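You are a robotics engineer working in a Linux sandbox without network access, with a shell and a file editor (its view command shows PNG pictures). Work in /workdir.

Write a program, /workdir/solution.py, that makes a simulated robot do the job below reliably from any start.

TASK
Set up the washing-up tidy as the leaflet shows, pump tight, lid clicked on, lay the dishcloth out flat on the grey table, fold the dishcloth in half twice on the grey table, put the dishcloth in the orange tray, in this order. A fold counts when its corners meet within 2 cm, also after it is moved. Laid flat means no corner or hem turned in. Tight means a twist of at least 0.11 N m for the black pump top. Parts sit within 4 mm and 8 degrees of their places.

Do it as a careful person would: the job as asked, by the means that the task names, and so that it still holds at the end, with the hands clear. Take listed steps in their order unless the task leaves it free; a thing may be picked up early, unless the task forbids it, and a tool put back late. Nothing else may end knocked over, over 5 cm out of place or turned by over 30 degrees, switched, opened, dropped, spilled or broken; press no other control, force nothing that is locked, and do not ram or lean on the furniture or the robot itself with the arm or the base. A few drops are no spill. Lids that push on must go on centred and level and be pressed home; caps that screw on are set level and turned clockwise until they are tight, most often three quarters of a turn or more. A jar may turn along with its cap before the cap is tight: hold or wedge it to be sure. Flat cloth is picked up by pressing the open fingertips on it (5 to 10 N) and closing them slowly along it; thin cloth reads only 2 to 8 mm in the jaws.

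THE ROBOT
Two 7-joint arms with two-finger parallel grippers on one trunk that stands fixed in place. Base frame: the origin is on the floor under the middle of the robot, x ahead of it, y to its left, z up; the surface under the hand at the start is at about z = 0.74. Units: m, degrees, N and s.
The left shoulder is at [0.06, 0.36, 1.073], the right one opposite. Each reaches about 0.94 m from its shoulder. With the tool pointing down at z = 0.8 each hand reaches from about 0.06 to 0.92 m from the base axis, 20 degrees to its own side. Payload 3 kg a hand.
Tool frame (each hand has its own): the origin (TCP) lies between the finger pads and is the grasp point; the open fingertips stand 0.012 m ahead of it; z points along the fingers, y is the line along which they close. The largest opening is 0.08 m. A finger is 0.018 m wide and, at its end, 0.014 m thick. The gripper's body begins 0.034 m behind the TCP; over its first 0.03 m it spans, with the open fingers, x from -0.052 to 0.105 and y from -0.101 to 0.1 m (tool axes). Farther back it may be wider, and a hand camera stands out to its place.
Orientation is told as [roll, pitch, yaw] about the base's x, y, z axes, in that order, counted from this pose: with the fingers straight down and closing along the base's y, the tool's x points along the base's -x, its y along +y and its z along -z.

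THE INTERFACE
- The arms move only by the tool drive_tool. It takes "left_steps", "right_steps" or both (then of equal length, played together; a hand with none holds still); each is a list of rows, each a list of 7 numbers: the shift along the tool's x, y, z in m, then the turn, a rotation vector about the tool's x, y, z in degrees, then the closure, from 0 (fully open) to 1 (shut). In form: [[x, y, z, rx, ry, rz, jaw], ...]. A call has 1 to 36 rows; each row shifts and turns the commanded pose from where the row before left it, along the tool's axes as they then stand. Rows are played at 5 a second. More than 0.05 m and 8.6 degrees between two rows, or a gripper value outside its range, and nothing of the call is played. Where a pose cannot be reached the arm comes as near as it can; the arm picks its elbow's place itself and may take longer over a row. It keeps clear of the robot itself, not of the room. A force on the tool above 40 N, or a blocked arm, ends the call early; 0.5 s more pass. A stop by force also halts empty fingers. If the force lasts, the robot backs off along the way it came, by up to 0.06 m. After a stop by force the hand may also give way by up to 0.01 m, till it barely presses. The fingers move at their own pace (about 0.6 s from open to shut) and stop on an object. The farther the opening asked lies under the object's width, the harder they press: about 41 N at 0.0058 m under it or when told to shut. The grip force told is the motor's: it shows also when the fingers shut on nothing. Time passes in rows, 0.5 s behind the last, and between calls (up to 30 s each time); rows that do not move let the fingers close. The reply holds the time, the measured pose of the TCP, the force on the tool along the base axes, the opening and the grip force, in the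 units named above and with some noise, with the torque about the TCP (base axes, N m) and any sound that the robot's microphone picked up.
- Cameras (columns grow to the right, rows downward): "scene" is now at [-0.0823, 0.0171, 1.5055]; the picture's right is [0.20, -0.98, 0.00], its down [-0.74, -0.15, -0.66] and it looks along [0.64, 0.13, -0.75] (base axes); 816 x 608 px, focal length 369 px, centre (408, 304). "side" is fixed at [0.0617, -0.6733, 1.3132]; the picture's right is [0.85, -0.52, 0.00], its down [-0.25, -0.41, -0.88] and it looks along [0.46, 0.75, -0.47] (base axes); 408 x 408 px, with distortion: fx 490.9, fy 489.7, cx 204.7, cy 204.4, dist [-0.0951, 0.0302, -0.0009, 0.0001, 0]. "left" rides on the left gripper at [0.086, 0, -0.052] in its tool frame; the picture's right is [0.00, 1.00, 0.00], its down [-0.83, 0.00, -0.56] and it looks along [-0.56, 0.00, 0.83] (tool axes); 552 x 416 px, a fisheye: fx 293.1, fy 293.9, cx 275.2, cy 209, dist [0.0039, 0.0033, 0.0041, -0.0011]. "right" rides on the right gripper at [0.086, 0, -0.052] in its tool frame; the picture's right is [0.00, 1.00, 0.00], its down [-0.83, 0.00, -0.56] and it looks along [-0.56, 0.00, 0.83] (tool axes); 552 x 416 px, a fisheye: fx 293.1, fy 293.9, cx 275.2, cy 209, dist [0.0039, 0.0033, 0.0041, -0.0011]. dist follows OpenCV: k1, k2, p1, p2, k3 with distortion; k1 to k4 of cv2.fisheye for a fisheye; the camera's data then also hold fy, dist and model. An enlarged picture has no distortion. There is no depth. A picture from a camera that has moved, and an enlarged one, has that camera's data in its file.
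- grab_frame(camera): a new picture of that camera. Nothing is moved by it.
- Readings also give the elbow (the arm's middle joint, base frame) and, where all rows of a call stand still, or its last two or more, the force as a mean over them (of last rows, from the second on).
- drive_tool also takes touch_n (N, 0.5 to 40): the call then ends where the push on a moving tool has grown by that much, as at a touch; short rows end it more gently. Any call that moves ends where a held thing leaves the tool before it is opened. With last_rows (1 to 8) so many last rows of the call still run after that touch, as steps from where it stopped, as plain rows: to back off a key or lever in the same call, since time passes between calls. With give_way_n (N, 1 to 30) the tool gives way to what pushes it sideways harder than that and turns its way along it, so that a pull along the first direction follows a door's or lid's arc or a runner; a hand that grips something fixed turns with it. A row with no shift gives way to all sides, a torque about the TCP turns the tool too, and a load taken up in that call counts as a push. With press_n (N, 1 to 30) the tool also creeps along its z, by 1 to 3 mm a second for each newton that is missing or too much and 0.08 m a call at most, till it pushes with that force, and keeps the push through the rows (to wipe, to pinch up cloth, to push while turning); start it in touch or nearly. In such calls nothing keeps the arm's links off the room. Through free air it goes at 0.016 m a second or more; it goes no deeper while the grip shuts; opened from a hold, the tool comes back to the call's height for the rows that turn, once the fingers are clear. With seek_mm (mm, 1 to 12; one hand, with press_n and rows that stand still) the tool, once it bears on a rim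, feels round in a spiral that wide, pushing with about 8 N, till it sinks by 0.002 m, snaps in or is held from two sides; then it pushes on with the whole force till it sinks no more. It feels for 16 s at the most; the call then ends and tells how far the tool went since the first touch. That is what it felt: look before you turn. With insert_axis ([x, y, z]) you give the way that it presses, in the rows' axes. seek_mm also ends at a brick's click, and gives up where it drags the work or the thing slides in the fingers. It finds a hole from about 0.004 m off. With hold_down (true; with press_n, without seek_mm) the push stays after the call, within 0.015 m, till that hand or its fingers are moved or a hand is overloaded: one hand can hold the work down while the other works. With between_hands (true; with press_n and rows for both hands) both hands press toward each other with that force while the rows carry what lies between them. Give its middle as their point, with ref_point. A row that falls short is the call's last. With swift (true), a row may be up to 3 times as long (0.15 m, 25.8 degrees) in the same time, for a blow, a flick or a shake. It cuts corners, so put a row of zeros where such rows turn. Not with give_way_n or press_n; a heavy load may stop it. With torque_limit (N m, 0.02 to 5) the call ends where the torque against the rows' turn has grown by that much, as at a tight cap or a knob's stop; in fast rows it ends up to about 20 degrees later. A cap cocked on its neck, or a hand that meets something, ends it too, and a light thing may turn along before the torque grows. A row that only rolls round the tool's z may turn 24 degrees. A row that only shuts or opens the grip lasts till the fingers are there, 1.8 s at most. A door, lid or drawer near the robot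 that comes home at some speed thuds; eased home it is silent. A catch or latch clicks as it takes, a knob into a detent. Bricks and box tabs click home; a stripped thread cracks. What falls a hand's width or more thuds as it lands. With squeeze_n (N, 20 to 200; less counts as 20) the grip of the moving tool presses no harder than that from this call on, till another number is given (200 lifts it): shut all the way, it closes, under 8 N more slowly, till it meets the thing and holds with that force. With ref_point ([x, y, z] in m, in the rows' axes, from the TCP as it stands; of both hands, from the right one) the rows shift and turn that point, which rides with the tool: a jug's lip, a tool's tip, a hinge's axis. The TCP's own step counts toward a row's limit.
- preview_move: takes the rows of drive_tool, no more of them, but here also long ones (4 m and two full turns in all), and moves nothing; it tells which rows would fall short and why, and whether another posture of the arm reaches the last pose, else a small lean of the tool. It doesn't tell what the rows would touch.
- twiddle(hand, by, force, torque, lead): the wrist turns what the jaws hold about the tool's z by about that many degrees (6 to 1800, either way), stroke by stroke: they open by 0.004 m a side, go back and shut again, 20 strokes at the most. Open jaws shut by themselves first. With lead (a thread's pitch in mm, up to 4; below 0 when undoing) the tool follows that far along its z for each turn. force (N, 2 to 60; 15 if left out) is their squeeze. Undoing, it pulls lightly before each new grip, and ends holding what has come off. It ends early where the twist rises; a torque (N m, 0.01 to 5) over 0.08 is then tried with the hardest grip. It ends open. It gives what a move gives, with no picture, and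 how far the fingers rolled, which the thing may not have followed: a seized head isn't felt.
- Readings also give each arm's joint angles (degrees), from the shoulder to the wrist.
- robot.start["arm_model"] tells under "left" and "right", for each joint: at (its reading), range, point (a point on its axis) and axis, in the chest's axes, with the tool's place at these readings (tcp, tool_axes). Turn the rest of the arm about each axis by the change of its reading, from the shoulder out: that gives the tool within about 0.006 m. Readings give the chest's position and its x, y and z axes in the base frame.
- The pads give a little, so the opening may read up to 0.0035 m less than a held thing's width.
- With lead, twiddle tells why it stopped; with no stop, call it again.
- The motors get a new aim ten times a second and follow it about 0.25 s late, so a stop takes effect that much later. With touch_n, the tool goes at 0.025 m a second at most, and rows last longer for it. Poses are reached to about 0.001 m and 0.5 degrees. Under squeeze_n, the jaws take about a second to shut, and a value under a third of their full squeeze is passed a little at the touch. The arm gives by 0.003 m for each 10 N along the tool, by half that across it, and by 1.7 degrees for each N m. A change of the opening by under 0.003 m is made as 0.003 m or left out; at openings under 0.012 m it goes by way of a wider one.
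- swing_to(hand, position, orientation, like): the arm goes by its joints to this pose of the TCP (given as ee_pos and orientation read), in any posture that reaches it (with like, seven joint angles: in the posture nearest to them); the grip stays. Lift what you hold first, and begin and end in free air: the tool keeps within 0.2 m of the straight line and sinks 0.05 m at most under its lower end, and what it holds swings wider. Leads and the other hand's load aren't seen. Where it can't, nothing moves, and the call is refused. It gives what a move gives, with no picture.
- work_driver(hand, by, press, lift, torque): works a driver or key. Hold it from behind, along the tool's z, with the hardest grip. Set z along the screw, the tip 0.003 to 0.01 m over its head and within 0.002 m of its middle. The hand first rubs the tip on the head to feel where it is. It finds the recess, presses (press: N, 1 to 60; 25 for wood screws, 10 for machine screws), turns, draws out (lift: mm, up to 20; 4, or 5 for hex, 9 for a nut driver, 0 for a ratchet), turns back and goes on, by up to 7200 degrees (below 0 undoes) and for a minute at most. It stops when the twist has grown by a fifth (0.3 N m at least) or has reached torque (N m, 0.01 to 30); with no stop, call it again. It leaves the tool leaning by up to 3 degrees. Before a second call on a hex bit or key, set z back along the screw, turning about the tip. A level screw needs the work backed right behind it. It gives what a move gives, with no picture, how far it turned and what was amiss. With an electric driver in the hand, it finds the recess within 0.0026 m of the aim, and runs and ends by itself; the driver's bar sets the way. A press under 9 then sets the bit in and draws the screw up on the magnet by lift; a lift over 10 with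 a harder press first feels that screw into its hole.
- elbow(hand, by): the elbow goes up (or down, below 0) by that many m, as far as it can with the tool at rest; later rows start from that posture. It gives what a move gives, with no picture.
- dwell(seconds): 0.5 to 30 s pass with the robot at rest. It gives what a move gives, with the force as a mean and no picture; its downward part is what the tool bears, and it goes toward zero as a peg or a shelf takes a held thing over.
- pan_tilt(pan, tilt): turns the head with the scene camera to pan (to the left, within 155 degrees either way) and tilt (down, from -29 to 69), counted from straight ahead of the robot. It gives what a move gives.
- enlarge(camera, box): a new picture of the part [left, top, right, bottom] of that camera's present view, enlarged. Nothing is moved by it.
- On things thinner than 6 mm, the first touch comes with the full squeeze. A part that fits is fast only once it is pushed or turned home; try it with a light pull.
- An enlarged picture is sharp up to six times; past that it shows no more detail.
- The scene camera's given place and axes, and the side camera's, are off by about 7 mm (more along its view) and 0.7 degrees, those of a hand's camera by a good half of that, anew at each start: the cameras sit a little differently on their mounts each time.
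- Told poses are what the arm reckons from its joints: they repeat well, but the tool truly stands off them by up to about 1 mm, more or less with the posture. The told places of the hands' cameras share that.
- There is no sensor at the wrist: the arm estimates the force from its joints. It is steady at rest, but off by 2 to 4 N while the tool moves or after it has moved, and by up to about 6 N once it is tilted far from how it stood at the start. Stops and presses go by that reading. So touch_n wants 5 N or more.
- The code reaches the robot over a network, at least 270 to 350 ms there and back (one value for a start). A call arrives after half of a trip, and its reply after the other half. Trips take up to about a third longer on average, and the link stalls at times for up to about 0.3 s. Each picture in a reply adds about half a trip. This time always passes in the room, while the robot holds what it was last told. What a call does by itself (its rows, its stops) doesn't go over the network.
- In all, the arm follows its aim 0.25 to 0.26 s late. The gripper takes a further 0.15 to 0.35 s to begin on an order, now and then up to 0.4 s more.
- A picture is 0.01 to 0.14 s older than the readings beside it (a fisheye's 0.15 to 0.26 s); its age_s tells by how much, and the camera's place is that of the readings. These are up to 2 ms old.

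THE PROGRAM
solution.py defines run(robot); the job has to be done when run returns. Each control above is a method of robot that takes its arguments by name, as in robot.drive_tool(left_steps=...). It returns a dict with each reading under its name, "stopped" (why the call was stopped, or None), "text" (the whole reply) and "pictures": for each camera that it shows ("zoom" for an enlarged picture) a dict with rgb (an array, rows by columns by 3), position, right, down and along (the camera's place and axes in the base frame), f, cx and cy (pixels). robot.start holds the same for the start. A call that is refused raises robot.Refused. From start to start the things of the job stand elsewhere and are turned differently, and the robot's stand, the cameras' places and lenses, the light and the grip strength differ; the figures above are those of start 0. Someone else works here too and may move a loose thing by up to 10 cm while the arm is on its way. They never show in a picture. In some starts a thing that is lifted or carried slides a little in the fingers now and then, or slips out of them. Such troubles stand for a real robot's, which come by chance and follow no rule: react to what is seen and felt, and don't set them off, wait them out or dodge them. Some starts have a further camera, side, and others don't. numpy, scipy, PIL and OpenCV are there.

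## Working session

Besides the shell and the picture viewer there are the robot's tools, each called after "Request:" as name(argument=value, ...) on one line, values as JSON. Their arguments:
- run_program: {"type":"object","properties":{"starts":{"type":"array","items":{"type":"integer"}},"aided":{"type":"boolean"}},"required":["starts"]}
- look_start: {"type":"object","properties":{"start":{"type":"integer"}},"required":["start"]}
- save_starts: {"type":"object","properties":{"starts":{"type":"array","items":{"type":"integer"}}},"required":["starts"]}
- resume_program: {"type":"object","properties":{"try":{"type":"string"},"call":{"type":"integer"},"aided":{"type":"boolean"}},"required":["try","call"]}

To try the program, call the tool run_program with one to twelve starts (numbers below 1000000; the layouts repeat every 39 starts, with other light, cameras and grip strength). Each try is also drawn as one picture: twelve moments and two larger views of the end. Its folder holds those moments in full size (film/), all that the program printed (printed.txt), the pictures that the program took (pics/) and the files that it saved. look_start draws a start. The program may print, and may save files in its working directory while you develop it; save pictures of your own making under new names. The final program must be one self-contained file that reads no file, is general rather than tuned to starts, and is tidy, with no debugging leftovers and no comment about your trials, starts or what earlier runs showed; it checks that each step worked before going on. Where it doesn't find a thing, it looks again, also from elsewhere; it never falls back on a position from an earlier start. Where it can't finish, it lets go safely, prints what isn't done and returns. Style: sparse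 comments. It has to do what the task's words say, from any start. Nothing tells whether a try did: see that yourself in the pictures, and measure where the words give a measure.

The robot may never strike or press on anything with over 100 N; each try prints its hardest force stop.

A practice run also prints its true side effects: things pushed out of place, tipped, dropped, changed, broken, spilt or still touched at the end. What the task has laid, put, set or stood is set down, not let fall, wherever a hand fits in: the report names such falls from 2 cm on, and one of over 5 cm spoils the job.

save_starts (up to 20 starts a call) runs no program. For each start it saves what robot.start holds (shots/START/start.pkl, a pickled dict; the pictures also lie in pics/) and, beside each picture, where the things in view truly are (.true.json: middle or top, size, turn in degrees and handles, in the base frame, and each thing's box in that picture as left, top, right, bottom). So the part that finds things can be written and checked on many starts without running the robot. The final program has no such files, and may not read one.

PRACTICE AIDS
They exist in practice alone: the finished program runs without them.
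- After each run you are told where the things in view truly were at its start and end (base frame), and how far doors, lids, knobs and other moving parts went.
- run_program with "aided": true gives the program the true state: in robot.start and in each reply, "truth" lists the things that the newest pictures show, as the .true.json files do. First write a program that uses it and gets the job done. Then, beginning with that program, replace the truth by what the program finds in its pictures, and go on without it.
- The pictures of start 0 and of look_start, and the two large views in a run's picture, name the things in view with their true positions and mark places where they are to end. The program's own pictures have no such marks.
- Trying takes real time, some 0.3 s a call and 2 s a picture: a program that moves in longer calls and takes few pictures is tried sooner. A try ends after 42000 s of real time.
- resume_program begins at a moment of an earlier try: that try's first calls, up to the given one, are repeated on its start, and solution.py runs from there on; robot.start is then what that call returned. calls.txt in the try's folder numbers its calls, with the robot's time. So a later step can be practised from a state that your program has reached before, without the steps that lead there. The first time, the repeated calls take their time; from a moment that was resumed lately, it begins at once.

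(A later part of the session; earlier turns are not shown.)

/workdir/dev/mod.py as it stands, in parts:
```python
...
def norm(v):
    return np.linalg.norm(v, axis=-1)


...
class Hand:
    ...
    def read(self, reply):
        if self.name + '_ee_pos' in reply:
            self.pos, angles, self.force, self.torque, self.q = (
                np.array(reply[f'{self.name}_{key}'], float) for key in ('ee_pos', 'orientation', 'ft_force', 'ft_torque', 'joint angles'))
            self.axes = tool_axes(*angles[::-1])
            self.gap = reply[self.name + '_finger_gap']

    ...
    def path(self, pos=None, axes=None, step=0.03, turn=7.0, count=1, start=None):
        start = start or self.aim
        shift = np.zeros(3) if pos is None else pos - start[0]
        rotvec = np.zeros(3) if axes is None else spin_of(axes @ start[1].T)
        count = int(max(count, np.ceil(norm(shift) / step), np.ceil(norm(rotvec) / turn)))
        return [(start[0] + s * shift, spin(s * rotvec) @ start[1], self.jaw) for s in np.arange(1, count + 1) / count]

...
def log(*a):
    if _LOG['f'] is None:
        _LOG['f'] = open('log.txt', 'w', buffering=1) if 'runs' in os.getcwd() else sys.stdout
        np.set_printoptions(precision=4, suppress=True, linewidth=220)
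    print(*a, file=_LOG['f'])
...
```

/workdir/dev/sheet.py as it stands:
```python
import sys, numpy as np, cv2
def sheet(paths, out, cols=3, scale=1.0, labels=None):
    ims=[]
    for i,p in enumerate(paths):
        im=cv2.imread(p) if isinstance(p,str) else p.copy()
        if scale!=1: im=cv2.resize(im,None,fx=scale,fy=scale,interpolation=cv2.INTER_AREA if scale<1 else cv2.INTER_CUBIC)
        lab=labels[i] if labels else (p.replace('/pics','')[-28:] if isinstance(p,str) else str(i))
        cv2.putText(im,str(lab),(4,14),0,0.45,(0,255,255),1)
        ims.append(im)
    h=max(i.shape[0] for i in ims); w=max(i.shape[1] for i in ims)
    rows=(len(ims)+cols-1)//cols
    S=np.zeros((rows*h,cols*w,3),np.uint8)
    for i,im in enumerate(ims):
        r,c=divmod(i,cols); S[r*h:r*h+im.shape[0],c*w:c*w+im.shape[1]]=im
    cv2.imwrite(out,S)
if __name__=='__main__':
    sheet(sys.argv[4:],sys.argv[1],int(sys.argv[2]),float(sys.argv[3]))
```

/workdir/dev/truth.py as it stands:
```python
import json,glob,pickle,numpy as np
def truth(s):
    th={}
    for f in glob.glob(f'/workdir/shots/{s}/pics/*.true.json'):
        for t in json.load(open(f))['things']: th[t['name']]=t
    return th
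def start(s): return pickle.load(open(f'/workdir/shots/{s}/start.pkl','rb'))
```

```bash
cd /workdir; sed -n 160,262p dev/cl2.py; ls runs | tr '\n' ' '; ls shots/0 shots/0/pics
```

```text
            options = [(low, axes, abs(style[1]) / 20 + abs(style[2]) / 15, tuple(style[:3])) for style, axes in zip(styles, cloth_axes(hand, styles, low, pinch.inward, 0))]
            stations = hand.stations(options, solids, pinch.opening, 0.07, alone=True, keep=len(options))
            stations = [s for i, s in enumerate(stations) if sum(s.tag == t.tag for t in stations[:i]) < 2]
            holds = [Hold(s, *s.tag, lean) for s in stations for lean in (0, -15, 15, -30, 30) if abs(lean - s.tag[2]) <= (30 if pinch.slack else 15)]
            if not holds:
                return 99, None
            pos, *rest = (np.array(column)[:, None] for column in zip(Stop(low, pinch.inward, 0), *(Stop(*c) for c in courses[hand])))
            axes = cloth_axes(hand, [h[1:] for h in holds], pos, *rest)
            q, fine = hand.chain.follow(np.array([h.station.q for h in holds]), np.broadcast_to(pos, axes.shape[:-1]), axes)
            cost = (np.array([h.station.cost + (abs(h.end_lean) + abs(h.end_lean - h.lean)) / 30 for h in holds])
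                    + np.maximum(20 - hand.chain.leeway(q).min(0), 0) / 10 + np.maximum(50 - q[..., 3].min(0), 0) / 6
                    + 20 * (1 - fine.mean(0)) + 20 * ~fine.all(0))
            order = np.argsort(cost)
            keep = [i for n, i in enumerate(order) if sum(holds[i][1:4] == holds[j][1:4] for j in order[:n]) < (1 if pinch.slack else 4)][:36]
            hulls = hand.hull(q[np.r_[0:len(q) - 1:2, -1]][:, keep])
            room = clearance(solids[1:], hulls).min(0)
            plans.append(([holds[i] for i in keep], cost[keep] + crowding(room / 2) + 20 * (room < 0.003), hulls))
        if len(plans) == 1:
            return plans[0][1].min(), {hand: plans[0][0][plans[0][1].argmin()] for hand in pinches}
        (firsts, first_cost, first_hulls), (seconds, second_cost, second_hulls) = plans
        apart = np.array([separation(first_hulls[:, i, None], second_hulls).min(0) for i in range(len(firsts))])
        cost = first_cost[:, None] + second_cost + crowding(apart / 2) + 40 * (apart < 0.004)
        i, j = np.unravel_index(cost.argmin(), cost.shape)
        return cost[i, j], dict(zip(pinches, (firsts[i], seconds[j])))

    def pinch(self, pinches, holds, force=7):
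        """The hands hover, go down and pinch; returns those that hold cloth."""
        self.holds = holds
        self.body.play({h: [(h.aim.pos, h.aim.axes, 1 - p.opening / OPEN)] for h, p in pinches.items()})
        middle = np.mean([p.pos for p in pinches.values()], 0)
        for hand in sorted(pinches, key=lambda h: h.side):
            if hand.other not in pinches or hand.side < 0: self.park(hand.other)
            station = holds[hand].station
            aside = station.above + 0.04 * unit(at_height(station.pos - middle, 0)) + 0.02 * UP
            q = hand.chain.approach(station.q, aside, station.axes, 5)
            if norm(hand.chain.pose(q)[0] - aside) < 0.001 and q[3] > 30:
                station = station._replace(above=aside, q=q)
            hand.swing([station], self.solids())
            p = pinches[hand]; log('   pinch', hand.name, p.pos, 'dir %.0f' % p.inward, np.array(holds[hand][1:]), 'yaw %.0f' % (bearing(-station.axes[:, 0])), np.round(hand.q))
        self.duet({h: [(s.above, s.axes), (at_height(s.pos, TABLE + 0.034), s.axes), (at_height(s.pos, TABLE + 0.026), s.axes)] for h, (s, *_) in holds.items()}, step=0.025)
        self.bear({h: s.pos for h, (s, *_) in holds.items()}, force)
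        count = 8 if self.slow else 1
        self.body.play({h: [(h.aim.pos, h.aim.axes, 1 - (0.014 + share * (p.opening - 0.014)) * (share > 0) / OPEN) for share in np.linspace(1, 0, count + 1)[1:]] for h, p in pinches.items()})
        if any(h.gap > 0.012 for h in holds):
            self.body.play({h: h.path(count=2) for h in holds})
        log('   HELD', [(h.name[0], h.gap) for h in holds])
        return [h for h in holds if h.gap > 0.0012]
    thick = 0
    slow = False

    def bear(self, places, force):
        """Sets the fingertips down at these places till each hand bears on the table with about that force."""
        rest = {h: h.force[2] for h in places}
        heights = {h: TABLE + 0.0135 + 0.009 * norm(h.axes[:2, 2]) + self.thick - GIVE * force * 0.7 for h in places}
        for attempt in range(4):
            ways = {h: h.path(at_height(p, heights[h]), count=1 if attempt else 4) for h, p in places.items()}
            self.body.play({h: way + way[-1:] for h, way in ways.items()})
            missing = {h: force - (h.force[2] - rest[h] + (h.pos[2] - heights[h]) / GIVE) / 2 for h in places}
            log('   bear', [(round(h.force[2] - rest[h], 1), round((h.pos[2] - heights[h]) / GIVE, 1)) for h in places])
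            if max(np.abs(list(missing.values()))) < 0.3 * force + 0.5:
                break
            heights = {h: heights[h] - GIVE * missing[h] for h in places}

    def follow(self, courses, **options):
        return self.duet({h: [(p, cloth_axes(h, self.holds[h][1:], p, *rest)) for p, *rest in course]
                          for h, course in courses.items()}, **options)

    def duet(self, ways, step=0.03, turn=7.0, check=True, **options):
        paths = {hand: [] for hand in ways}
        for goals in zip(*ways.values()):
            starts = {hand: paths[hand][-1] if paths[hand] else hand.aim for hand in ways}
            count = max(len(hand.path(*goal, step, turn, start=starts[hand])) for hand, goal in zip(ways, goals))
            for hand, goal in zip(ways, goals):
                paths[hand] += hand.path(*goal, step, turn, count, starts[hand])
        Q = {}
        if check:
            S = {}
            for hand, poses in paths.items():
                q, fine = hand.chain.follow(hand.q, np.array([p[0] for p in poses]), np.array([p[1] for p in poses]))
                S[hand] = hand.spheres(q); Q[hand] = q[-1]
                room = clearance(self.solids()[1:], S[hand]).min()
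                if not fine.all() or room < 0.005: log('   WARN', hand.name, 'fine %.2f' % fine.mean(), 'room %.3f' % room, np.round(q[-1]))
            if len(S) == 2:
                gap = min(clearance([cluster(a)], b) for a, b in zip(*S.values()))
                if gap < 0.01: log('   WARN hands %.3f' % gap)
        reply = self.body.play(paths, **options)
        for h, q in Q.items():
            if np.abs(q - h.q).max() > 6 and not reply['stopped']: log('   DRIFT', h.name, np.round(q), np.round(h.q))
        return reply

    def let_go(self, shifts, openings, pulls=None):
        """Opens by degrees while each hand shifts, so that the finger on the cloth's side stays where it is."""
        shares = np.linspace(0, 1, 6)
        paths = {h: [(h.aim.pos + lagging * shift, h.aim.axes, 1 - max(share * openings[h], 0.014) / OPEN)
                     for lagging, share in zip(shares, [*shares[1:], 1])] for h, shift in shifts.items()}
        if pulls:
            for h, path in paths.items():
                path += [(path[-1][0] + s * pulls[h], *path[-1][1:]) for s in np.linspace(0, 1, 5)]
        self.body.play(paths)

    def rise(self, hands):
        middle = np.mean([h.aim.pos for h in hands], 0)
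        self.duet({h: [(at_height(h.aim.pos, max(h.aim.pos[2] + 0.02, TABLE + 0.06)), None),
002_start3 003_start3 004_start0 005_start0 005_start1 005_start2 006_start0 006_start117 006_start156 006_start195 006_start234 006_start273 006_start312 006_start351 006_start39 006_start390 006_start429 006_start78 007_start11 007_start128 007_start50 007_start89 008_start15 008_start3 009_start0 009_start3 009_start45 009_start47 010_start1 010_start14 010_start15 010_start4 010_start44 010_start54 010_start93 010_start94 011_start132 011_start15 011_start166 011_start54 011_start93 012_start93 013_start0 013_start10 013_start11 013_start12 013_start14 013_start15 013_start16 013_start17 013_start19 013_start4 013_start7 013_start9 014_start0 014_start10 014_start11 014_start12 014_start14 014_start15 014_start16 014_start17 014_start19 014_start4 014_start7 014_start9 015_start0 015_start10 015_start11 015_start12 015_start13 015_start14 015_start15 015_start16 015_start19 015_start4 015_start7 015_start9 shots/0:
pics
start.pkl

shots/0/pics:
000_left.json
000_left.png
000_left.true.json
000_right.json
000_right.png
000_right.true.json
000_scene.json
000_scene.png
000_scene.true.json
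000_side.json
000_side.png
000_side.true.json
```

```bash
cd /workdir; for r in 014 015; do for d in runs/${r}_*; do echo "== $d"; grep -E '^(RESULT|CHOSEN|TROUBLE)|HELD' $d/log.txt | sed -e 's/RESULT //' -e "s/[][(),']//g" -e 's/  */ /g' | tr '\n' '|' | cut -c1-700; echo; done; done
```

```text
== runs/014_start0
 HELD 0.0023 0.0| HELD 0.0023 0.0| HELD 0.0078 0.0| HELD 0.0023 0.0|flat 2 0.02 0.036 4 0.31 0.1365 0.0709 0.0977 0.23 |

== runs/014_start10
 HELD 0.002 0.0023| HELD 0.0035 0.0027|flat 3 0.033 0.03 2 0.94 0.3351 0.2585 0.3166 0.2406| HELD 0.0004 0.0027| HELD 0.0 0.0023|

== runs/014_start11
 HELD 0.0023 0.0| HELD 0.0026 0.0023|flat 0 0.02 0.036 2 0.98 0.3363 0.271 0.3171 0.2681| HELD 0.0 0.0016| HELD 0.0025 0.0023|fold1 0 0.02 0.03 0 -60 0.008 0.0104 0.0104 0.008 0.5 0.755| HELD 0.0026 0.0029|fold2 0 two 0.04 7 0.201 0.32 0.784| HELD 0.0031|moved 0 0 0.184 0.3 0.781|

== runs/014_start12
 HELD 0.0034 0.0| HELD 0.003 0.0| HELD 0.0027 0.0| HELD 0.0038 0.0|flat 4 0.02 0.036 4 0.24 0.1295 0.0749 0.0919 0.1989|

== runs/014_start14
 HELD 0.0026 0.0029|flat 8 0.02 0.036 1 1.0 0.332 0.274 0.3371 0.2711| HELD 0.0021 0.0022|fold1 8 0.035 0.036 0 120 0.0035 0.0095 0.0095 0.0035 0.51 0.755| HELD 0.0027 0.0043|fold2 8 two 0.04 7 0.106 0.32 0.767| HELD 0.0032 0.0038|moved 8 1 0.132 0.31 0.772|

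== runs/014_start15
 HELD 0.0027 0.0027| HELD 0.0 0.0024|flat 5 0.033 0.03 2 0.97 0.3244 0.2723 0.3103 0.2723| HELD 0.0015 0.0024|fold1 5 0.035 0.036 20 120 0.0229 0.0151 0.0151 0.0229 0.5 0.773| HELD 0.0102 0.0048|fold2 5 two 0.06 10 0.114 0.25 0.777| HELD 0.0081|moved 5 2 0.120 0.21 0.782|

== runs/014_start16
 HELD 0.0024 0.0063| HELD 0.0 0.0021|flat 6 0.02 0.036 2 0.98 0.3322 0.275 0.328 0.262 | HELD 0.0027 0.0027|fold1 6 0.02 0.03 0 120 0.0085 0.0058 0.0058 0.0085 0.51 0.753| HELD 0.0066 0.0036|fold2 6 two 0.06 5 0.028 0.26 0.775| HELD 0.0033|moved 6 0 0.035 0.25 0.771|

== runs/014_start17
 HELD 0.0028 0.0003| HELD 0.0028 0.0007| HELD 0.0024 0.001| HELD 0.0028 0.0028|flat 11 0.033 0.03 4 0.36 0.3073 0.046 0.1411 0.1776|

== runs/014_start19
 HELD 0.0 0.0022| HELD 0.0043 0.0022| HELD 0.0006 0.0028| HELD 0.0019 0.0025|flat 7 0.033 0.03 4 0.3 0.2473 0.0883 0.1236 0.2581|

== runs/014_start4

== runs/014_start7
 HELD 0.002 0.0047| HELD 0.0023 0.0005| HELD 0.0025 0.0036| HELD 0.0025 0.0022|flat 9 0.033 0.03 4 0.96 0.319 0.2528 0.3127 0.2473| HELD 0.0022 0.0005| HELD 0.0023 0.0027|fold1 9 0.02 0.03 20 -120 0.0262 0.0262 0.0181 0.0181 0.5 0.762| HELD 0.004 0.004|fold2 9 two 0.06 10 0.086 0.17 0.836| HELD 0.0022 0.0041|moved 9 1 0.113 0.29 0.795|

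== runs/014_start9
 HELD 0.0032 0.0032| HELD 0.0 0.0028| HELD 0.0024 0.0| HELD 0.0 0.0028|flat 1 0.033 0.03 4 0.93 0.3336 0.2661 0.2782 0.2666| HELD 0.0024 0.0088|fold1 1 0.02 0.05 0 -60 0.0209 0.038 0.038 0.0209 0.49 0.763| HELD 0.0038 0.0042|fold2 1 two 0.06 10 0.054 0.27 0.763| HELD 0.0077|moved 1 0 0.047 0.24 0.785|

== runs/015_start0
pass 0 0.28 0.136 0.072 0.082 0.212 0. 7. 0. 0.|CHOSEN 3 hem1 2 hem1| HELD l 0.0074 r 0.0037|pass 1 0.68 0.328 0.155 0.205 0.268 0. 6. 0. 4.|CHOSEN 3 hem1 0 hem1| HELD l 0.0023 r 0.003|pass 2 0.94 0.323 0.265 0.327 0.256 0. 0. 0. 1.|CHOSEN 2 hem2 1 hem2| HELD l 0.0037 r 0.0039|pass 3 0.74 0.326 0.206 0.329 0.203 3. 0. 1. 3.|CHOSEN 3 hem1 0 hem1| HELD l 0.0025 r 0.0025|pass 4 0.93 0.332 0.217 0.337 0.272 0. 0. 2. 3.| HELD l 0.0023 r 0.0067|fold1 2 0.044 0.0035 -70 0.019 0.075 0.075 0.019 0.47 0.764| HELD l 0.0094 r 0.0037|fold2 2 0.058 8 25 0.034 0 180 0.057 -1.0 -14.0 14.0 -28.0 10.0 29.0 -21.0 12.0 0.28 0.777| HELD l 0.0021|moved 2 0.012 0.044 0.033 6.0 -21.0 -7.0 7.0 1.0 11.0 0.0 2.0 0.25 

== runs/015_start10
pass 0 0.3 0.094 0.089 0.068 0.154 0. 32. 0. 10.|CHOSEN None hem1 1 hem1| HELD l 0.0035 r 0.0|pass 0 0.36 0.119 0.11 0.078 0.186 0. 0. 0. 8.|CHOSEN None cross 2 cross| HELD l 0.0023 r 0.0023|pass 1 0.89 0.26 0.275 0.316 0.248 0. 0. 7. 2.|CHOSEN 0 cross 1 bis| HELD l 0.0027 r 0.0023|pass 2 0.98 0.323 0.271 0.332 0.252 11. 0. 7. 16.| HELD r 0.0023 l 0.0027|fold1 3 0.044 0.0035 110 0.034 0.01 0.01 0.034 0.51 0.759| HELD r 0.0047 l 0.0035|fold2 3 0.068 8 0 0.021 0 180 0.041 20.0 6.0 1.0 0.0 -7.0 -10.0 -14.0 5.0 0.27 0.766| HELD l 0.0027|moved 3 0.012 0.044 0.042 22.0 3.0 5.0 8.0 -14.0 -19.0 -11.0 10.0 0.27 0.773|

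== runs/015_start11
pass 0 0.29 0.153 0.051 0.081 0.222 0. 20. 0. 0.|CHOSEN 3 bis 2 cross| HELD l 0.0023 r 0.0078|pass 1 0.57 0.297 0.195 0.087 0.272 0. 0. 0. 2.|CHOSEN 3 bis 2 cross| HELD l 0.0023 r 0.0072|pass 2 0.76 0.333 0.255 0.176 0.275 0. 0. 2. 1.|CHOSEN 0 cross 1 bis| HELD l 0.0025 r 0.0022|pass 3 0.98 0.332 0.272 0.33 0.272 10. 0. 2. 3.| HELD r 0.0027 l 0.0021|fold1 0 0.058 0 110 0.061 0.045 0.045 0.061 0.47 0.756| HELD r 0.0051 l 0.0068|fold2 0 0.058 8 0 0.021 0 180 0.066 16.0 34.0 -9.0 3.0 -25.0 -17.0 17.0 -20.0 0.23 0.765| HELD l 0.0069|moved 0 0.025 0.058 0.059 16.0 32.0 -4.0 -3.0 -26.0 -8.0 13.0 -21.0 0.22 0.77|

== runs/015_start12
pass 0 0.2 0.096 0.091 0.031 0.178 0. 24. 19. 4.|CHOSEN 3 bis 2 cross| HELD l 0.0027 r 0.0034|pass 1 0.55 0.29 0.205 0.094 0.237 0. 0. 4. 7.|CHOSEN 3 bis 0 cross| HELD l 0.0027 r 0.0084|pass 2 0.82 0.31 0.274 0.328 0.198 2. 7. 7. 16.|CHOSEN 2 hem1 1 hem1| HELD l 0.0027 r 0.003|pass 3 0.93 0.322 0.259 0.327 0.253 3. 9. 8. 7.|CHOSEN 3 hem1 0 hem1| HELD l 0.008 r 0.0068|pass 4 0.89 0.315 0.255 0.328 0.225 2. 10. 9. 4.| HELD l 0.0027 r 0.0027|fold1 4 0.058 0.0035 110 0.036 0.034 0.034 0.036 0.49 0.764| HELD r 0.0049 l 0.0038|fold2 4 0.068 8 0 0.024 0.007 0 0.037 -12.0 -7.0 -1.0 -6.0 -12.0 9.0 23.0 3.0 0.24 0.773| HELD r 0.0061|moved 4 0.03 0.076 0.047 -2.0 -12.0 -3.0 -2.0 -21.0 9.0 25.0 3.0 0.24

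== runs/015_start13
pass 0 0.2 0.135 0.067 0.067 0.205 0. 11. 6. 13.|CHOSEN 3 hem1 2 hem1| HELD l 0.0038 r 0.0078|pass 1 0.32 0.215 0.116 0.128 0.224 0. 0. 0. 0.|CHOSEN 3 hem1 2 hem1| HELD l 0.0038 r 0.0069|pass 2 0.37 0.302 0.105 0.122 0.232 0. 0. 1. 0.|CHOSEN 3 hem1 2 hem1| HELD l 0.0025 r 0.0069|pass 3 0.33 0.296 0.1 0.142 0.237 0. 0. 2. 1.|CHOSEN 3 hem1 2 hem1| HELD l 0.0025 r 0.0059|pass 4 0.34 0.272 0.104 0.144 0.229 0. 0. 0. 0.|

== runs/015_start14
pass 0 0.29 0.168 0.063 0.066 0.227 0. 12. 0. 0.|CHOSEN 3 bis 2 cross| HELD l 0.0026 r 0.0078|pass 1 0.56 0.328 0.087 0.22 0.271 0. 0. 0. 0.|CHOSEN 3 bis 0 cross| HELD l 0.0023 r 0.0034|pass 2 0.99 0.334 0.273 0.329 0.275 6. 3. 0. 4.| HELD l 0.0023 r 0.0022|fold1 8 0.044 0.0035 -70 0.011 0.007 0.007 0.011 0.51 0.755| HELD l 0.0047 r 0.0075|fold2 8 0.078 8 25 0.034 0 0 0.041 -10.0 -2.0 -9.0 -13.0 26.0 9.0 -8.0 6.0 0.27 0.769| HELD l 0.0036|moved 8 0.012 0.044 0.043 -11.0 -1.0 -8.0 -8.0 29.0 11.0 -11.0 -2.0 0.26 0.771|

== runs/015_start15
pass 0 0.34 0.171 0.074 0.124 0.238 0. 17. 0. 0.|CHOSEN 3 bis 2 cross| HELD l 0.0024 r 0.0036|pass 1 0.91 0.33 0.274 0.278 0.271 2. 0. 7. 0.|CHOSEN 0 hem2 1 hem2| HELD l 0.003 r 0.003|pass 2 0.79 0.27 0.273 0.255 0.273 11. 1. 8. 0.|CHOSEN 3 hem2 2 hem2| HELD l 0.0027 r 0.003|pass 3 0.75 0.214 0.272 0.238 0.277 6. 0. 0. 0.|CHOSEN 0 cross 1 bis| HELD l 0.0027 r 0.0021|pass 4 0.97 0.28 0.272 0.331 0.254 8. 0. 5. 0.| HELD r 0.0027 l 0.0021|fold1 5 0.058 0.0035 110 0.022 0.032 0.032 0.022 0.46 0.756| HELD r 0.0045 l 0.0039|fold2 5 0.068 8 25 0.034 0 0 0.055 -6.0 6.0 -5.0 -18.0 -21.0 3.0 31.0 9.0 0.25 0.773| HELD l 0.0081|moved 5 0.03 0.076 0.040 -2.0 -7.0 0.0 -15.0 -15.0 8.0 15.0 13.0 0.24 0.776|

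== runs/015_start16
pass 0 0.32 0.158 0.077 0.103 0.237 0. 9. 0. 0.|CHOSEN 3 hem1 2 hem1| HELD l 0.0024 r 0.0024|pass 1 0.95 0.329 0.272 0.301 0.272 0. 0. 0. 0.|CHOSEN 0 cross 1 bis| HELD l 0.0027 r 0.0024|pass 2 0.92 0.272 0.27 0.299 0.269 8. 0. 0. 0.|CHOSEN 1 bis 2 cross| HELD l 0.0024 r 0.0024|pass 3 0.99 0.325 0.269 0.335 0.275 8. 0. 0. 0.| HELD r 0.003 l 0.003|fold1 6 0.058 0 70 0.008 0.011 0.011 0.008 0.5 0.759| HELD r 0.0111 l 0.0039|fold2 6 0.078 8 0 0.021 0 0 0.046 -7.0 25.0 -5.0 1.0 -4.0 -21.0 14.0 -4.0 0.28 0.765| HELD r 0.0036|moved 6 0.025 0.058 0.067 -7.0 6.0 -3.0 -11.0 -12.0 -25.0 22.0 31.0 0.25 0.775|

== runs/015_start19
pass 0 0.29 0.097 0.074 0.104 0.14 0. 30. 0. 15.|CHOSEN None hem1 None hem1| HELD l 0.0025 r 0.005|pass 1 0.41 0.284 0.219 0.198 0.253 2. 26. 1. 20.|CHOSEN 3 hem1 0 hem1| HELD l 0.0031 r 0.0099|pass 2 0.64 0.268 0.27 0.137 0.249 0. 0. 1. 2.|CHOSEN 1 hem1 0 hem1| HELD l 0.0025 r 0.0031|pass 3 0.93 0.32 0.258 0.293 0.264 0. 0. 6. 11.|CHOSEN 2 hem1 3 hem1| HELD l 0.0034 r 0.0028|pass 4 0.9 0.28 0.267 0.312 0.261 0. 11. 10. 0.| HELD r 0.0031 l 0.0028|fold1 7 0.058 0 110 0.009 0.021 0.021 0.009 0.51 0.758| HELD r 0.0068 l 0.0065|fold2 7 0.078 8 0 0.024 0.007 0 0.061 -4.0 -0.0 -21.0 24.0 27.0 -13.0 -0.0 -9.0 0.23 0.77| HELD l 0.0047|moved 7 0.025 0.058 0.075 0.0 -18.0 -24.0 -6.0 17.0 49.0 7.0 -25.

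== runs/015_start4
pass 0 0.42 0.138 0.191 0.079 0.249 0. 21. 0. 0.|CHOSEN 2 hem1 0 hem1|TROUBLE there is no free way for the left arm|

== runs/015_start7
pass 0 0.26 0.116 0.055 0.046 0.171 0. 18. 0. 0.|CHOSEN 3 bis 2 cross| HELD l 0.0032 r 0.0077|pass 1 0.52 0.178 0.167 0.082 0.238 1. 22. 0. 0.|CHOSEN 3 bis 2 cross| HELD l 0.0029 r 0.002|pass 2 0.95 0.314 0.269 0.309 0.233 0. 17. 0. 0.|CHOSEN 0 cross 1 bis| HELD l 0.0023 r 0.002|pass 3 0.98 0.32 0.265 0.328 0.241 7. 21. 0. 0.| HELD r 0.0025 l 0.0022|fold1 9 0.044 0.0035 110 0.036 0.009 0.009 0.036 0.51 0.76| HELD r 0.0036 l 0.0034|fold2 9 0.058 5 0 0.021 0 180 0.049 16.0 1.0 5.0 1.0 -29.0 -17.0 8.0 14.0 0.28 0.765| HELD l 0.0031|moved 9 0.012 0.044 0.035 15.0 0.0 8.0 0.0 -17.0 -11.0 -6.0 11.0 0.27 0.771|

== runs/015_start9
pass 0 0.28 0.154 0.066 0.048 0.224 0. 8. 0. 10.|CHOSEN 3 bis 2 cross| HELD l 0.0024 r 0.0024|pass 1 0.79 0.331 0.217 0.142 0.272 0. 0. 0. 0.|CHOSEN 3 hem1 0 hem1| HELD l 0.0028 r 0.0053|pass 2 0.96 0.328 0.263 0.325 0.256 0. 4. 0. 1.|CHOSEN 2 hem1 1 hem1| HELD l 0.0049 r 0.0032|pass 3 0.89 0.334 0.266 0.327 0.203 0. 1. 12. 3.|CHOSEN 3 hem1 0 hem1| HELD l 0.0032 r 0.0028|pass 4 0.97 0.326 0.261 0.33 0.235 0. 6. 0. 0.| HELD l 0.0032 r 0.0024|fold1 1 0.058 0 -70 0.04 0.018 0.018 0.04 0.53 0.758| HELD l 0.0101 r 0.0042|fold2 1 0.058 8 0 0.024 0.007 180 0.118 -42.0 -55.0 59.0 -29.0 5.0 53.0 -23.0 32.0 0.29 0.784| HELD r 0.0024|moved 1 0.025 0.058 0.134 -30.0 10.0 70.0 32.0 -7.0 8.0 -34.0 -51.0 0
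```

```bash
cd /workdir; cat > /tmp/h.py <<'E'
import re,sys,glob,numpy as np
np.set_printoptions(linewidth=200,suppress=True)
for d in sorted(glob.glob('runs/015_*')):
    L=open(d+'/log.txt').read().split('\n'); stage=None; print('==',d)
    for i,l in enumerate(L):
        if 'fold1 options' in l: stage='f1'
        if 'fold2 options' in l: stage='f2'
        if 'carry cost' in l: stage=None
        if stage and 'HELD' in l: print(' ',stage,l.strip())
        if stage and l.startswith(('CLOTH hang','CLOTH laid')):
            C=np.array(eval(re.search(r'\[\[.*\]\]',l).group(0)))
            for j in range(i,0,-1):
                m=re.findall(r'[LR]\[([-\d.,]+)\]',L[j])
                if len(m)==2: break
            P=np.array([eval(x) for x in m]); u=(P[0]-P[1]); u/=np.linalg.norm(u); v=np.cross(u,[0,0,1]); o=P.mean(0)
            Q=np.c_[(C-o)@u,(C-o)@v,C[:,2]-(o[2] if 'hang' in l else .741)]*1000
            print('    ',l[6:10],'span %.0f'%(1000*np.linalg.norm(P[0]-P[1])),' '.join('(%4.0f %4.0f %4.0f)'%tuple(q) for q in Q))
E
python3 /tmp/h.py
```

```text
== runs/015_start0
  f1 HELD [('l', 0.0023), ('r', 0.0067)]
     hang span 222 (-108   -6 -164) ( 120   21 -169) ( 119   11 -169) (-135   -8 -151)
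     laid span 221 (-111 -127    7) (  90  -85    0) ( 118 -154    0) (-125 -114    0)
  f2 HELD [('l', 0.0094), ('r', 0.0037)]
     hang span 124 (  32  -24 -148) (  26  -20 -148) (  79    8 -122) (  52    5 -126)
     laid span 124 (  36  103    0) (  22  117    0) (  79  114    0) (  63   83    8)
== runs/015_start10
  f1 HELD [('r', 0.0023), ('l', 0.0027)]
     hang span 229 ( 139    2 -168) (-135   -8 -165) (-139    4 -167) ( 114   21 -157)
     laid span 229 ( 141  147    1) (-135  147    5) (-140  153   12) ( 111  144   18)
  f2 HELD [('r', 0.0047), ('l', 0.0035)]
     hang span 124 ( -62    7 -137) ( -69   -7 -125) ( -81  -20 -122) ( -62   24 -102)
     laid span 123 ( -66  120    1) ( -72  102    4) ( -83   94    0) ( -68   87   23)
== runs/015_start11
  f1 HELD [('r', 0.0027), ('l', 0.0021)]
     hang span 226 ( 130  -36 -169) (-141  -11 -164) (-133   15 -148) ( 139    4 -152)
     laid span 227 ( 129   75    0) (-139   91    1) (-132  135    1) ( 139  136    0)
  f2 HELD [('r', 0.0051), ('l', 0.0068)]
     hang span 109 ( -11    3 -125) ( -27    2 -138) ( -65  -27 -121) ( -65   24 -117)
     laid span 108 ( -10  105   11) ( -41   83    2) ( -60   66    0) ( -64  106    0)
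== runs/015_start12
  f1 HELD [('l', 0.0027), ('r', 0.0027)]
     hang span 209 (-139  -18 -133) ( 120    1 -141) ( 143  -40 -128) (-103  -23 -154)
     laid span 210 (-146  122    0) ( 120  140    9) ( 145  120    0) (-111  113    0)
  f2 HELD [('r', 0.0049), ('l', 0.0038)]
     hang span 123 ( -68  -13 -120) ( -72   19 -116) ( -56    4 -145) ( -62    3  -88)
     laid span 123 ( -67 -102   11) ( -67  -86    1) ( -53  -95    0) ( -59  -67   13)
== runs/015_start13
== runs/015_start14
  f1 HELD [('l', 0.0023), ('r', 0.0022)]
     hang span 229 (-142   10 -166) ( 127   19 -167) ( 133   -5 -168) (-140   -0 -165)
     laid span 229 (-146 -145    0) ( 132 -147    0) ( 132 -154    0) (-143 -151    9)
  f2 HELD [('l', 0.0047), ('r', 0.0075)]
     hang span 126 (  73    3 -125) (  66    5 -123) (  77   19 -108) (  80   -6 -120)
     laid span 127 (  71 -113    0) (  60 -113    0) (  84  -75    2) (  79 -114    4)
== runs/015_start15
  f1 HELD [('r', 0.0027), ('l', 0.0021)]
     hang span 235 ( 137  -36 -170) (-121   16 -174) (-137   11 -150) ( 124  -10 -131)
     laid span 235 ( 140  103    1) (-105  132    0) (-137  136    6) ( 136  125    3)
  f2 HELD [('r', 0.0045), ('l', 0.0039)]
     hang span 115 ( -44   -4 -121) ( -84  -23 -107) ( -67  -36 -121) ( -58   16 -114)
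     laid span 113 ( -67 -101   20) ( -91 -100   23) ( -71 -117   24) ( -64  -67    2)
== runs/015_start16
  f1 HELD [('r', 0.003), ('l', 0.003)]
     hang span 228 (-135   10 -146) ( 134   12 -151) ( 146   11 -141) (-128    5 -144)
     laid span 228 (-135 -127    0) ( 135 -128    4) ( 143 -135    0) (-134 -135    0)
  f2 HELD [('r', 0.0111), ('l', 0.0039)]
     hang span 120 ( -48    3 -136) ( -66  -12 -123) ( -80   -4 -123) ( -59   -6 -124)
     laid span 120 ( -43 -107    0) ( -67 -106    0) ( -89 -106    0) ( -75  -87    6)
== runs/015_start19
  f1 HELD [('r', 0.0031), ('l', 0.0028)]
     hang span 236 (-137    6 -147) ( 131   -1 -140) ( 132   16 -154) (-131   18 -158)
     laid span 236 (-135  133    5) ( 136  121    0) ( 134  141   11) (-133  142    1)
  f2 HELD [('r', 0.0068), ('l', 0.0065)]
     hang span 130 ( -55   -5 -112) ( -53    5 -139) ( -75   23 -120) ( -67   -1 -107)
     laid span 130 ( -55  -93   20) ( -32 -110    8) ( -69  -62    5) ( -65  -89   13)
== runs/015_start4
== runs/015_start7
  f1 HELD [('r', 0.0025), ('l', 0.0022)]
     hang span 238 ( 129  -12 -180) (-136  -26 -162) (-136   18 -158) ( 107   -8 -141)
     laid span 238 ( 126  157    0) (-148  137    0) (-140  141    1) ( 103  128    1)
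  f2 HELD [('r', 0.0036), ('l', 0.0034)]
     hang span 129 ( -69   12 -137) ( -70    5 -131) ( -86  -16 -107) ( -52   10 -102)
     laid span 128 ( -74  123    1) ( -74  112    3) ( -92   77    1) ( -61  116    4)
== runs/015_start9
  f1 HELD [('l', 0.0032), ('r', 0.0024)]
     hang span 231 (-131    4 -155) ( 131   10 -151) ( 138   19 -147) (-102    7 -175)
     laid span 231 (-135 -130    7) ( 134 -128    0) ( 143 -144    0) (-110 -161    0)
  f2 HELD [('l', 0.0101), ('r', 0.0042)]
     hang span 137 ( -15  -62 -144) (   3   28 -150) (  84    2 -114) (  75    5 -113)
     laid span 136 ( -18   46    0) (   8  145    0) (  90   90    0) (  68   61    9)
```

```bash
cd /workdir; python3 - <<'E'
import sys; sys.path.insert(0,'dev')
import cv2,glob
from sheet import sheet
F=sorted(glob.glob('runs/015_*/top01.png'))
sheet([cv2.imread(f)[60:400,60:400] for f in F],'dev/v/a.png',4,1.3,[f.split('/')[1] for f in F])
E
```

```text
(no output)
```

View /workdir/dev/v/a.png

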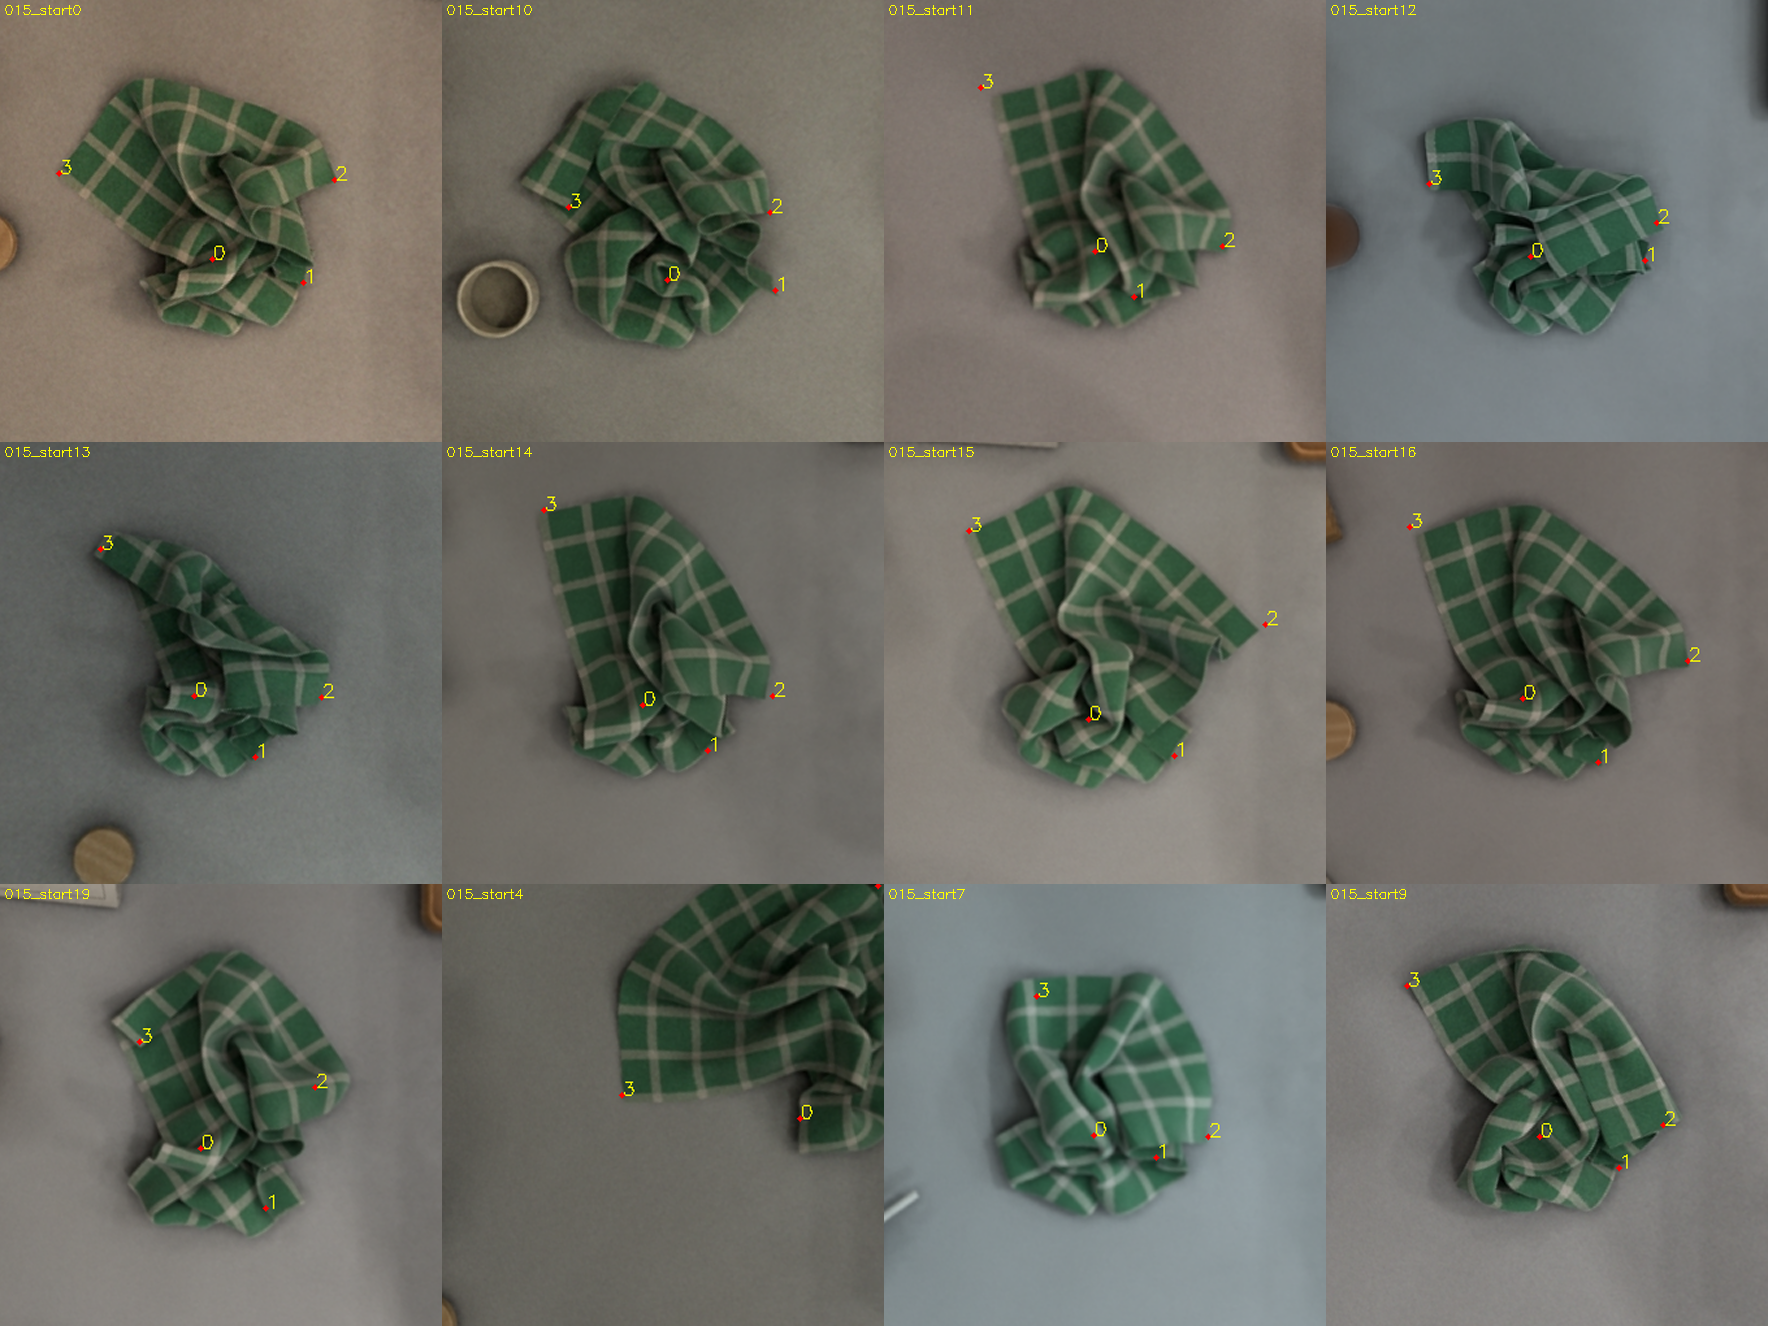

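```bash
cd /workdir; python3 - <<'E'
import sys; sys.path.insert(0,'dev')
import cv2,glob
from sheet import sheet
F=['runs/015_start%d/top%02d.png'%p for p in [(15,2),(16,2),(16,3),(16,4),(10,3),(10,4),(7,3),(7,4),(11,3),(11,4),(9,2),(14,3)]]
sheet([cv2.imread(f)[10:450,10:450] for f in F],'dev/v/a.png',4,1.0,[f.split('/')[1] for f in F])
E
```

```text
(no output)
```

View /workdir/dev/v/a.png

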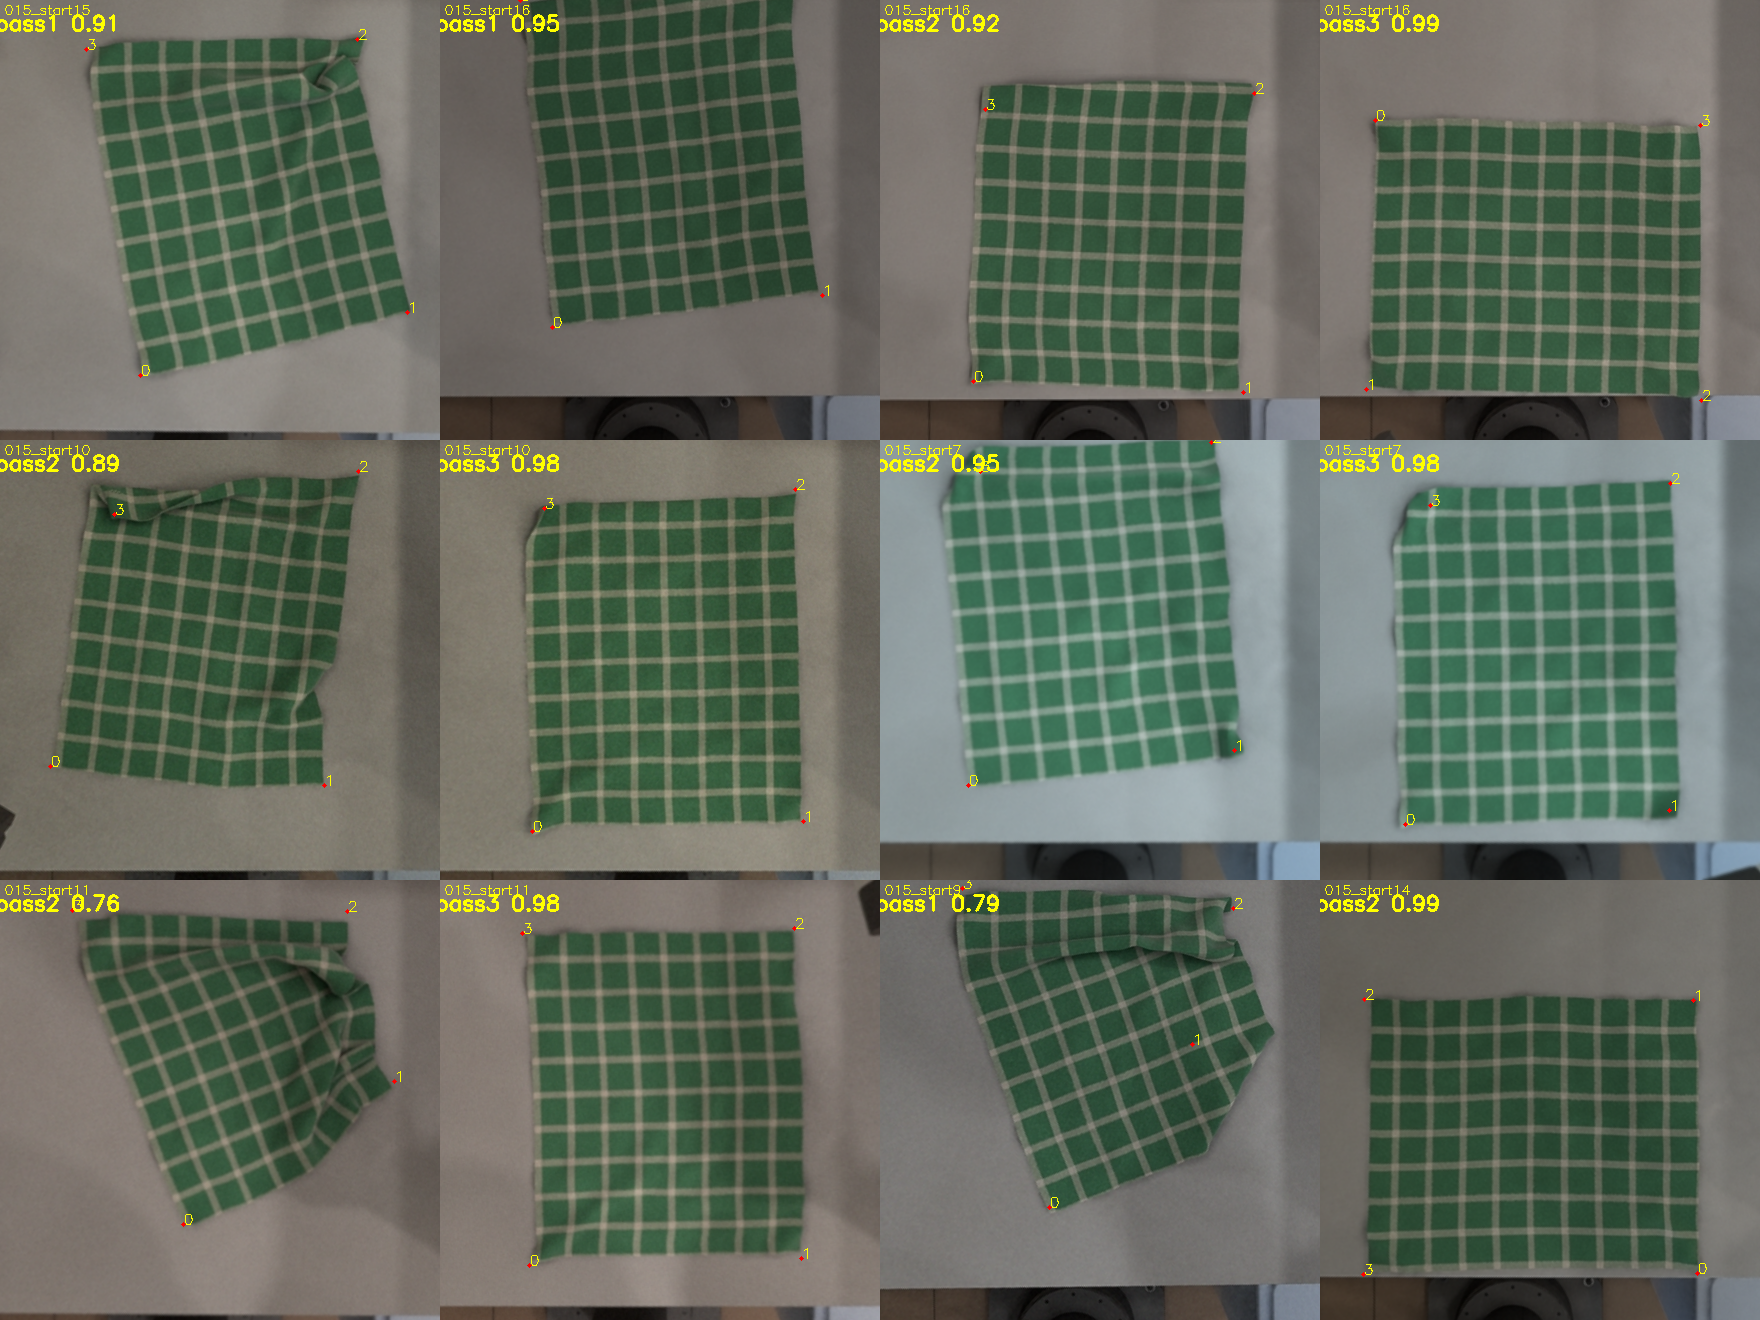

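```bash
cd /workdir; python3 - <<'E'
import sys; sys.path.insert(0,'dev')
from truth import *
import os
for s in range(20):
    T=truth(s); t=T['grey table']; print(s,'front %.3f'%(t['top'][0]-.3525),'y %.2f'%t['top'][1],t.get('size'), os.path.exists(f'shots/{s}/pics/000_side.png'), np.round(T['orange tray']['centre'][:2],2), T['orange tray']['yaw'], np.round(T['dishcloth']['centre'][:2],2))
E
ls runs/015_start16 runs/015_start16/film
```

```text
0 front 0.396 y 0.14 [0.89, 0.705] True [ 0.56 -0.18] -96.0 [0.65 0.07]
1 front 0.296 y 0.09 [0.89, 0.705] True [ 0.57 -0.16] -101.0 [0.55 0.04]
2 front 0.296 y 0.09 [0.89, 0.705] True [ 0.62 -0.18] -104.0 [0.56 0.04]
3 front 0.296 y 0.09 [0.89, 0.705] True [ 0.51 -0.17] -80.0 [0.54 0.02]
4 front 0.396 y 0.19 [0.89, 0.705] True [ 0.57 -0.05] -97.0 [0.67 0.12]
5 front 0.345 y 0.14 [0.89, 0.705] True [ 0.64 -0.13] -72.0 [0.66 0.06]
6 front 0.345 y 0.09 [0.89, 0.705] True [ 0.55 -0.17] -82.0 [0.59 0.03]
7 front 0.345 y 0.14 [0.89, 0.705] True [ 0.59 -0.13] -70.0 [0.63 0.08]
8 front 0.245 y 0.14 [0.89, 0.705] True [ 0.43 -0.17] -92.0 [0.5 0.1]
9 front 0.396 y 0.09 [0.89, 0.705] True [ 0.66 -0.22] -87.0 [ 0.68 -0.01]
10 front 0.296 y 0.14 [0.89, 0.705] True [ 0.57 -0.14] -90.0 [0.57 0.12]
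11 front 0.296 y 0.09 [0.89, 0.705] True [ 0.51 -0.23] -94.0 [0.56 0.04]
12 front 0.446 y 0.09 [0.89, 0.705] True [ 0.66 -0.21] -94.0 [0.74 0.02]
13 front 0.345 y 0.14 [0.89, 0.705] True [ 0.6  -0.14] -113.0 [0.57 0.05]
14 front 0.396 y 0.09 [0.89, 0.705] True [ 0.54 -0.19] -81.0 [ 0.65 -0.  ]
15 front 0.296 y 0.09 [0.89, 0.705] True [ 0.56 -0.18] -90.0 [ 0.59 -0.01]
16 front 0.396 y 0.14 [0.89, 0.705] True [ 0.7  -0.19] -95.0 [0.64 0.07]
17 front 0.296 y 0.09 [0.89, 0.705] True [ 0.55 -0.17] -94.0 [0.57 0.03]
18 front 0.296 y 0.09 [0.89, 0.705] True [ 0.59 -0.17] -80.0 [0.56 0.1 ]
19 front 0.396 y 0.14 [0.89, 0.705] True [ 0.6  -0.13] -67.0 [0.69 0.06]
runs/015_start16:
calls.txt
film
film.png
log.txt
pics
printed.txt
rec.pkl
solution.py
top01.png
top02.png
top03.png
top04.png
top05.png
top06.png
top07.png

runs/015_start16/film:
00_0s.png
01_15s.png
02_33s.png
03_70s.png
04_88s.png
05_109s.png
06_138s.png
07_171s.png
08_201s.png
09_249s.png
10_293s.png
11_331s.png
```

```bash
cd /workdir; python3 dev/sheet.py dev/v/a.png 3 0.9 runs/015_start16/film/0{2,5}_*.png runs/015_start16/film/09_*.png shots/8/pics/000_scene.png shots/8/pics/000_side.png shots/12/pics/000_side.png
```

```text
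(no output)
```

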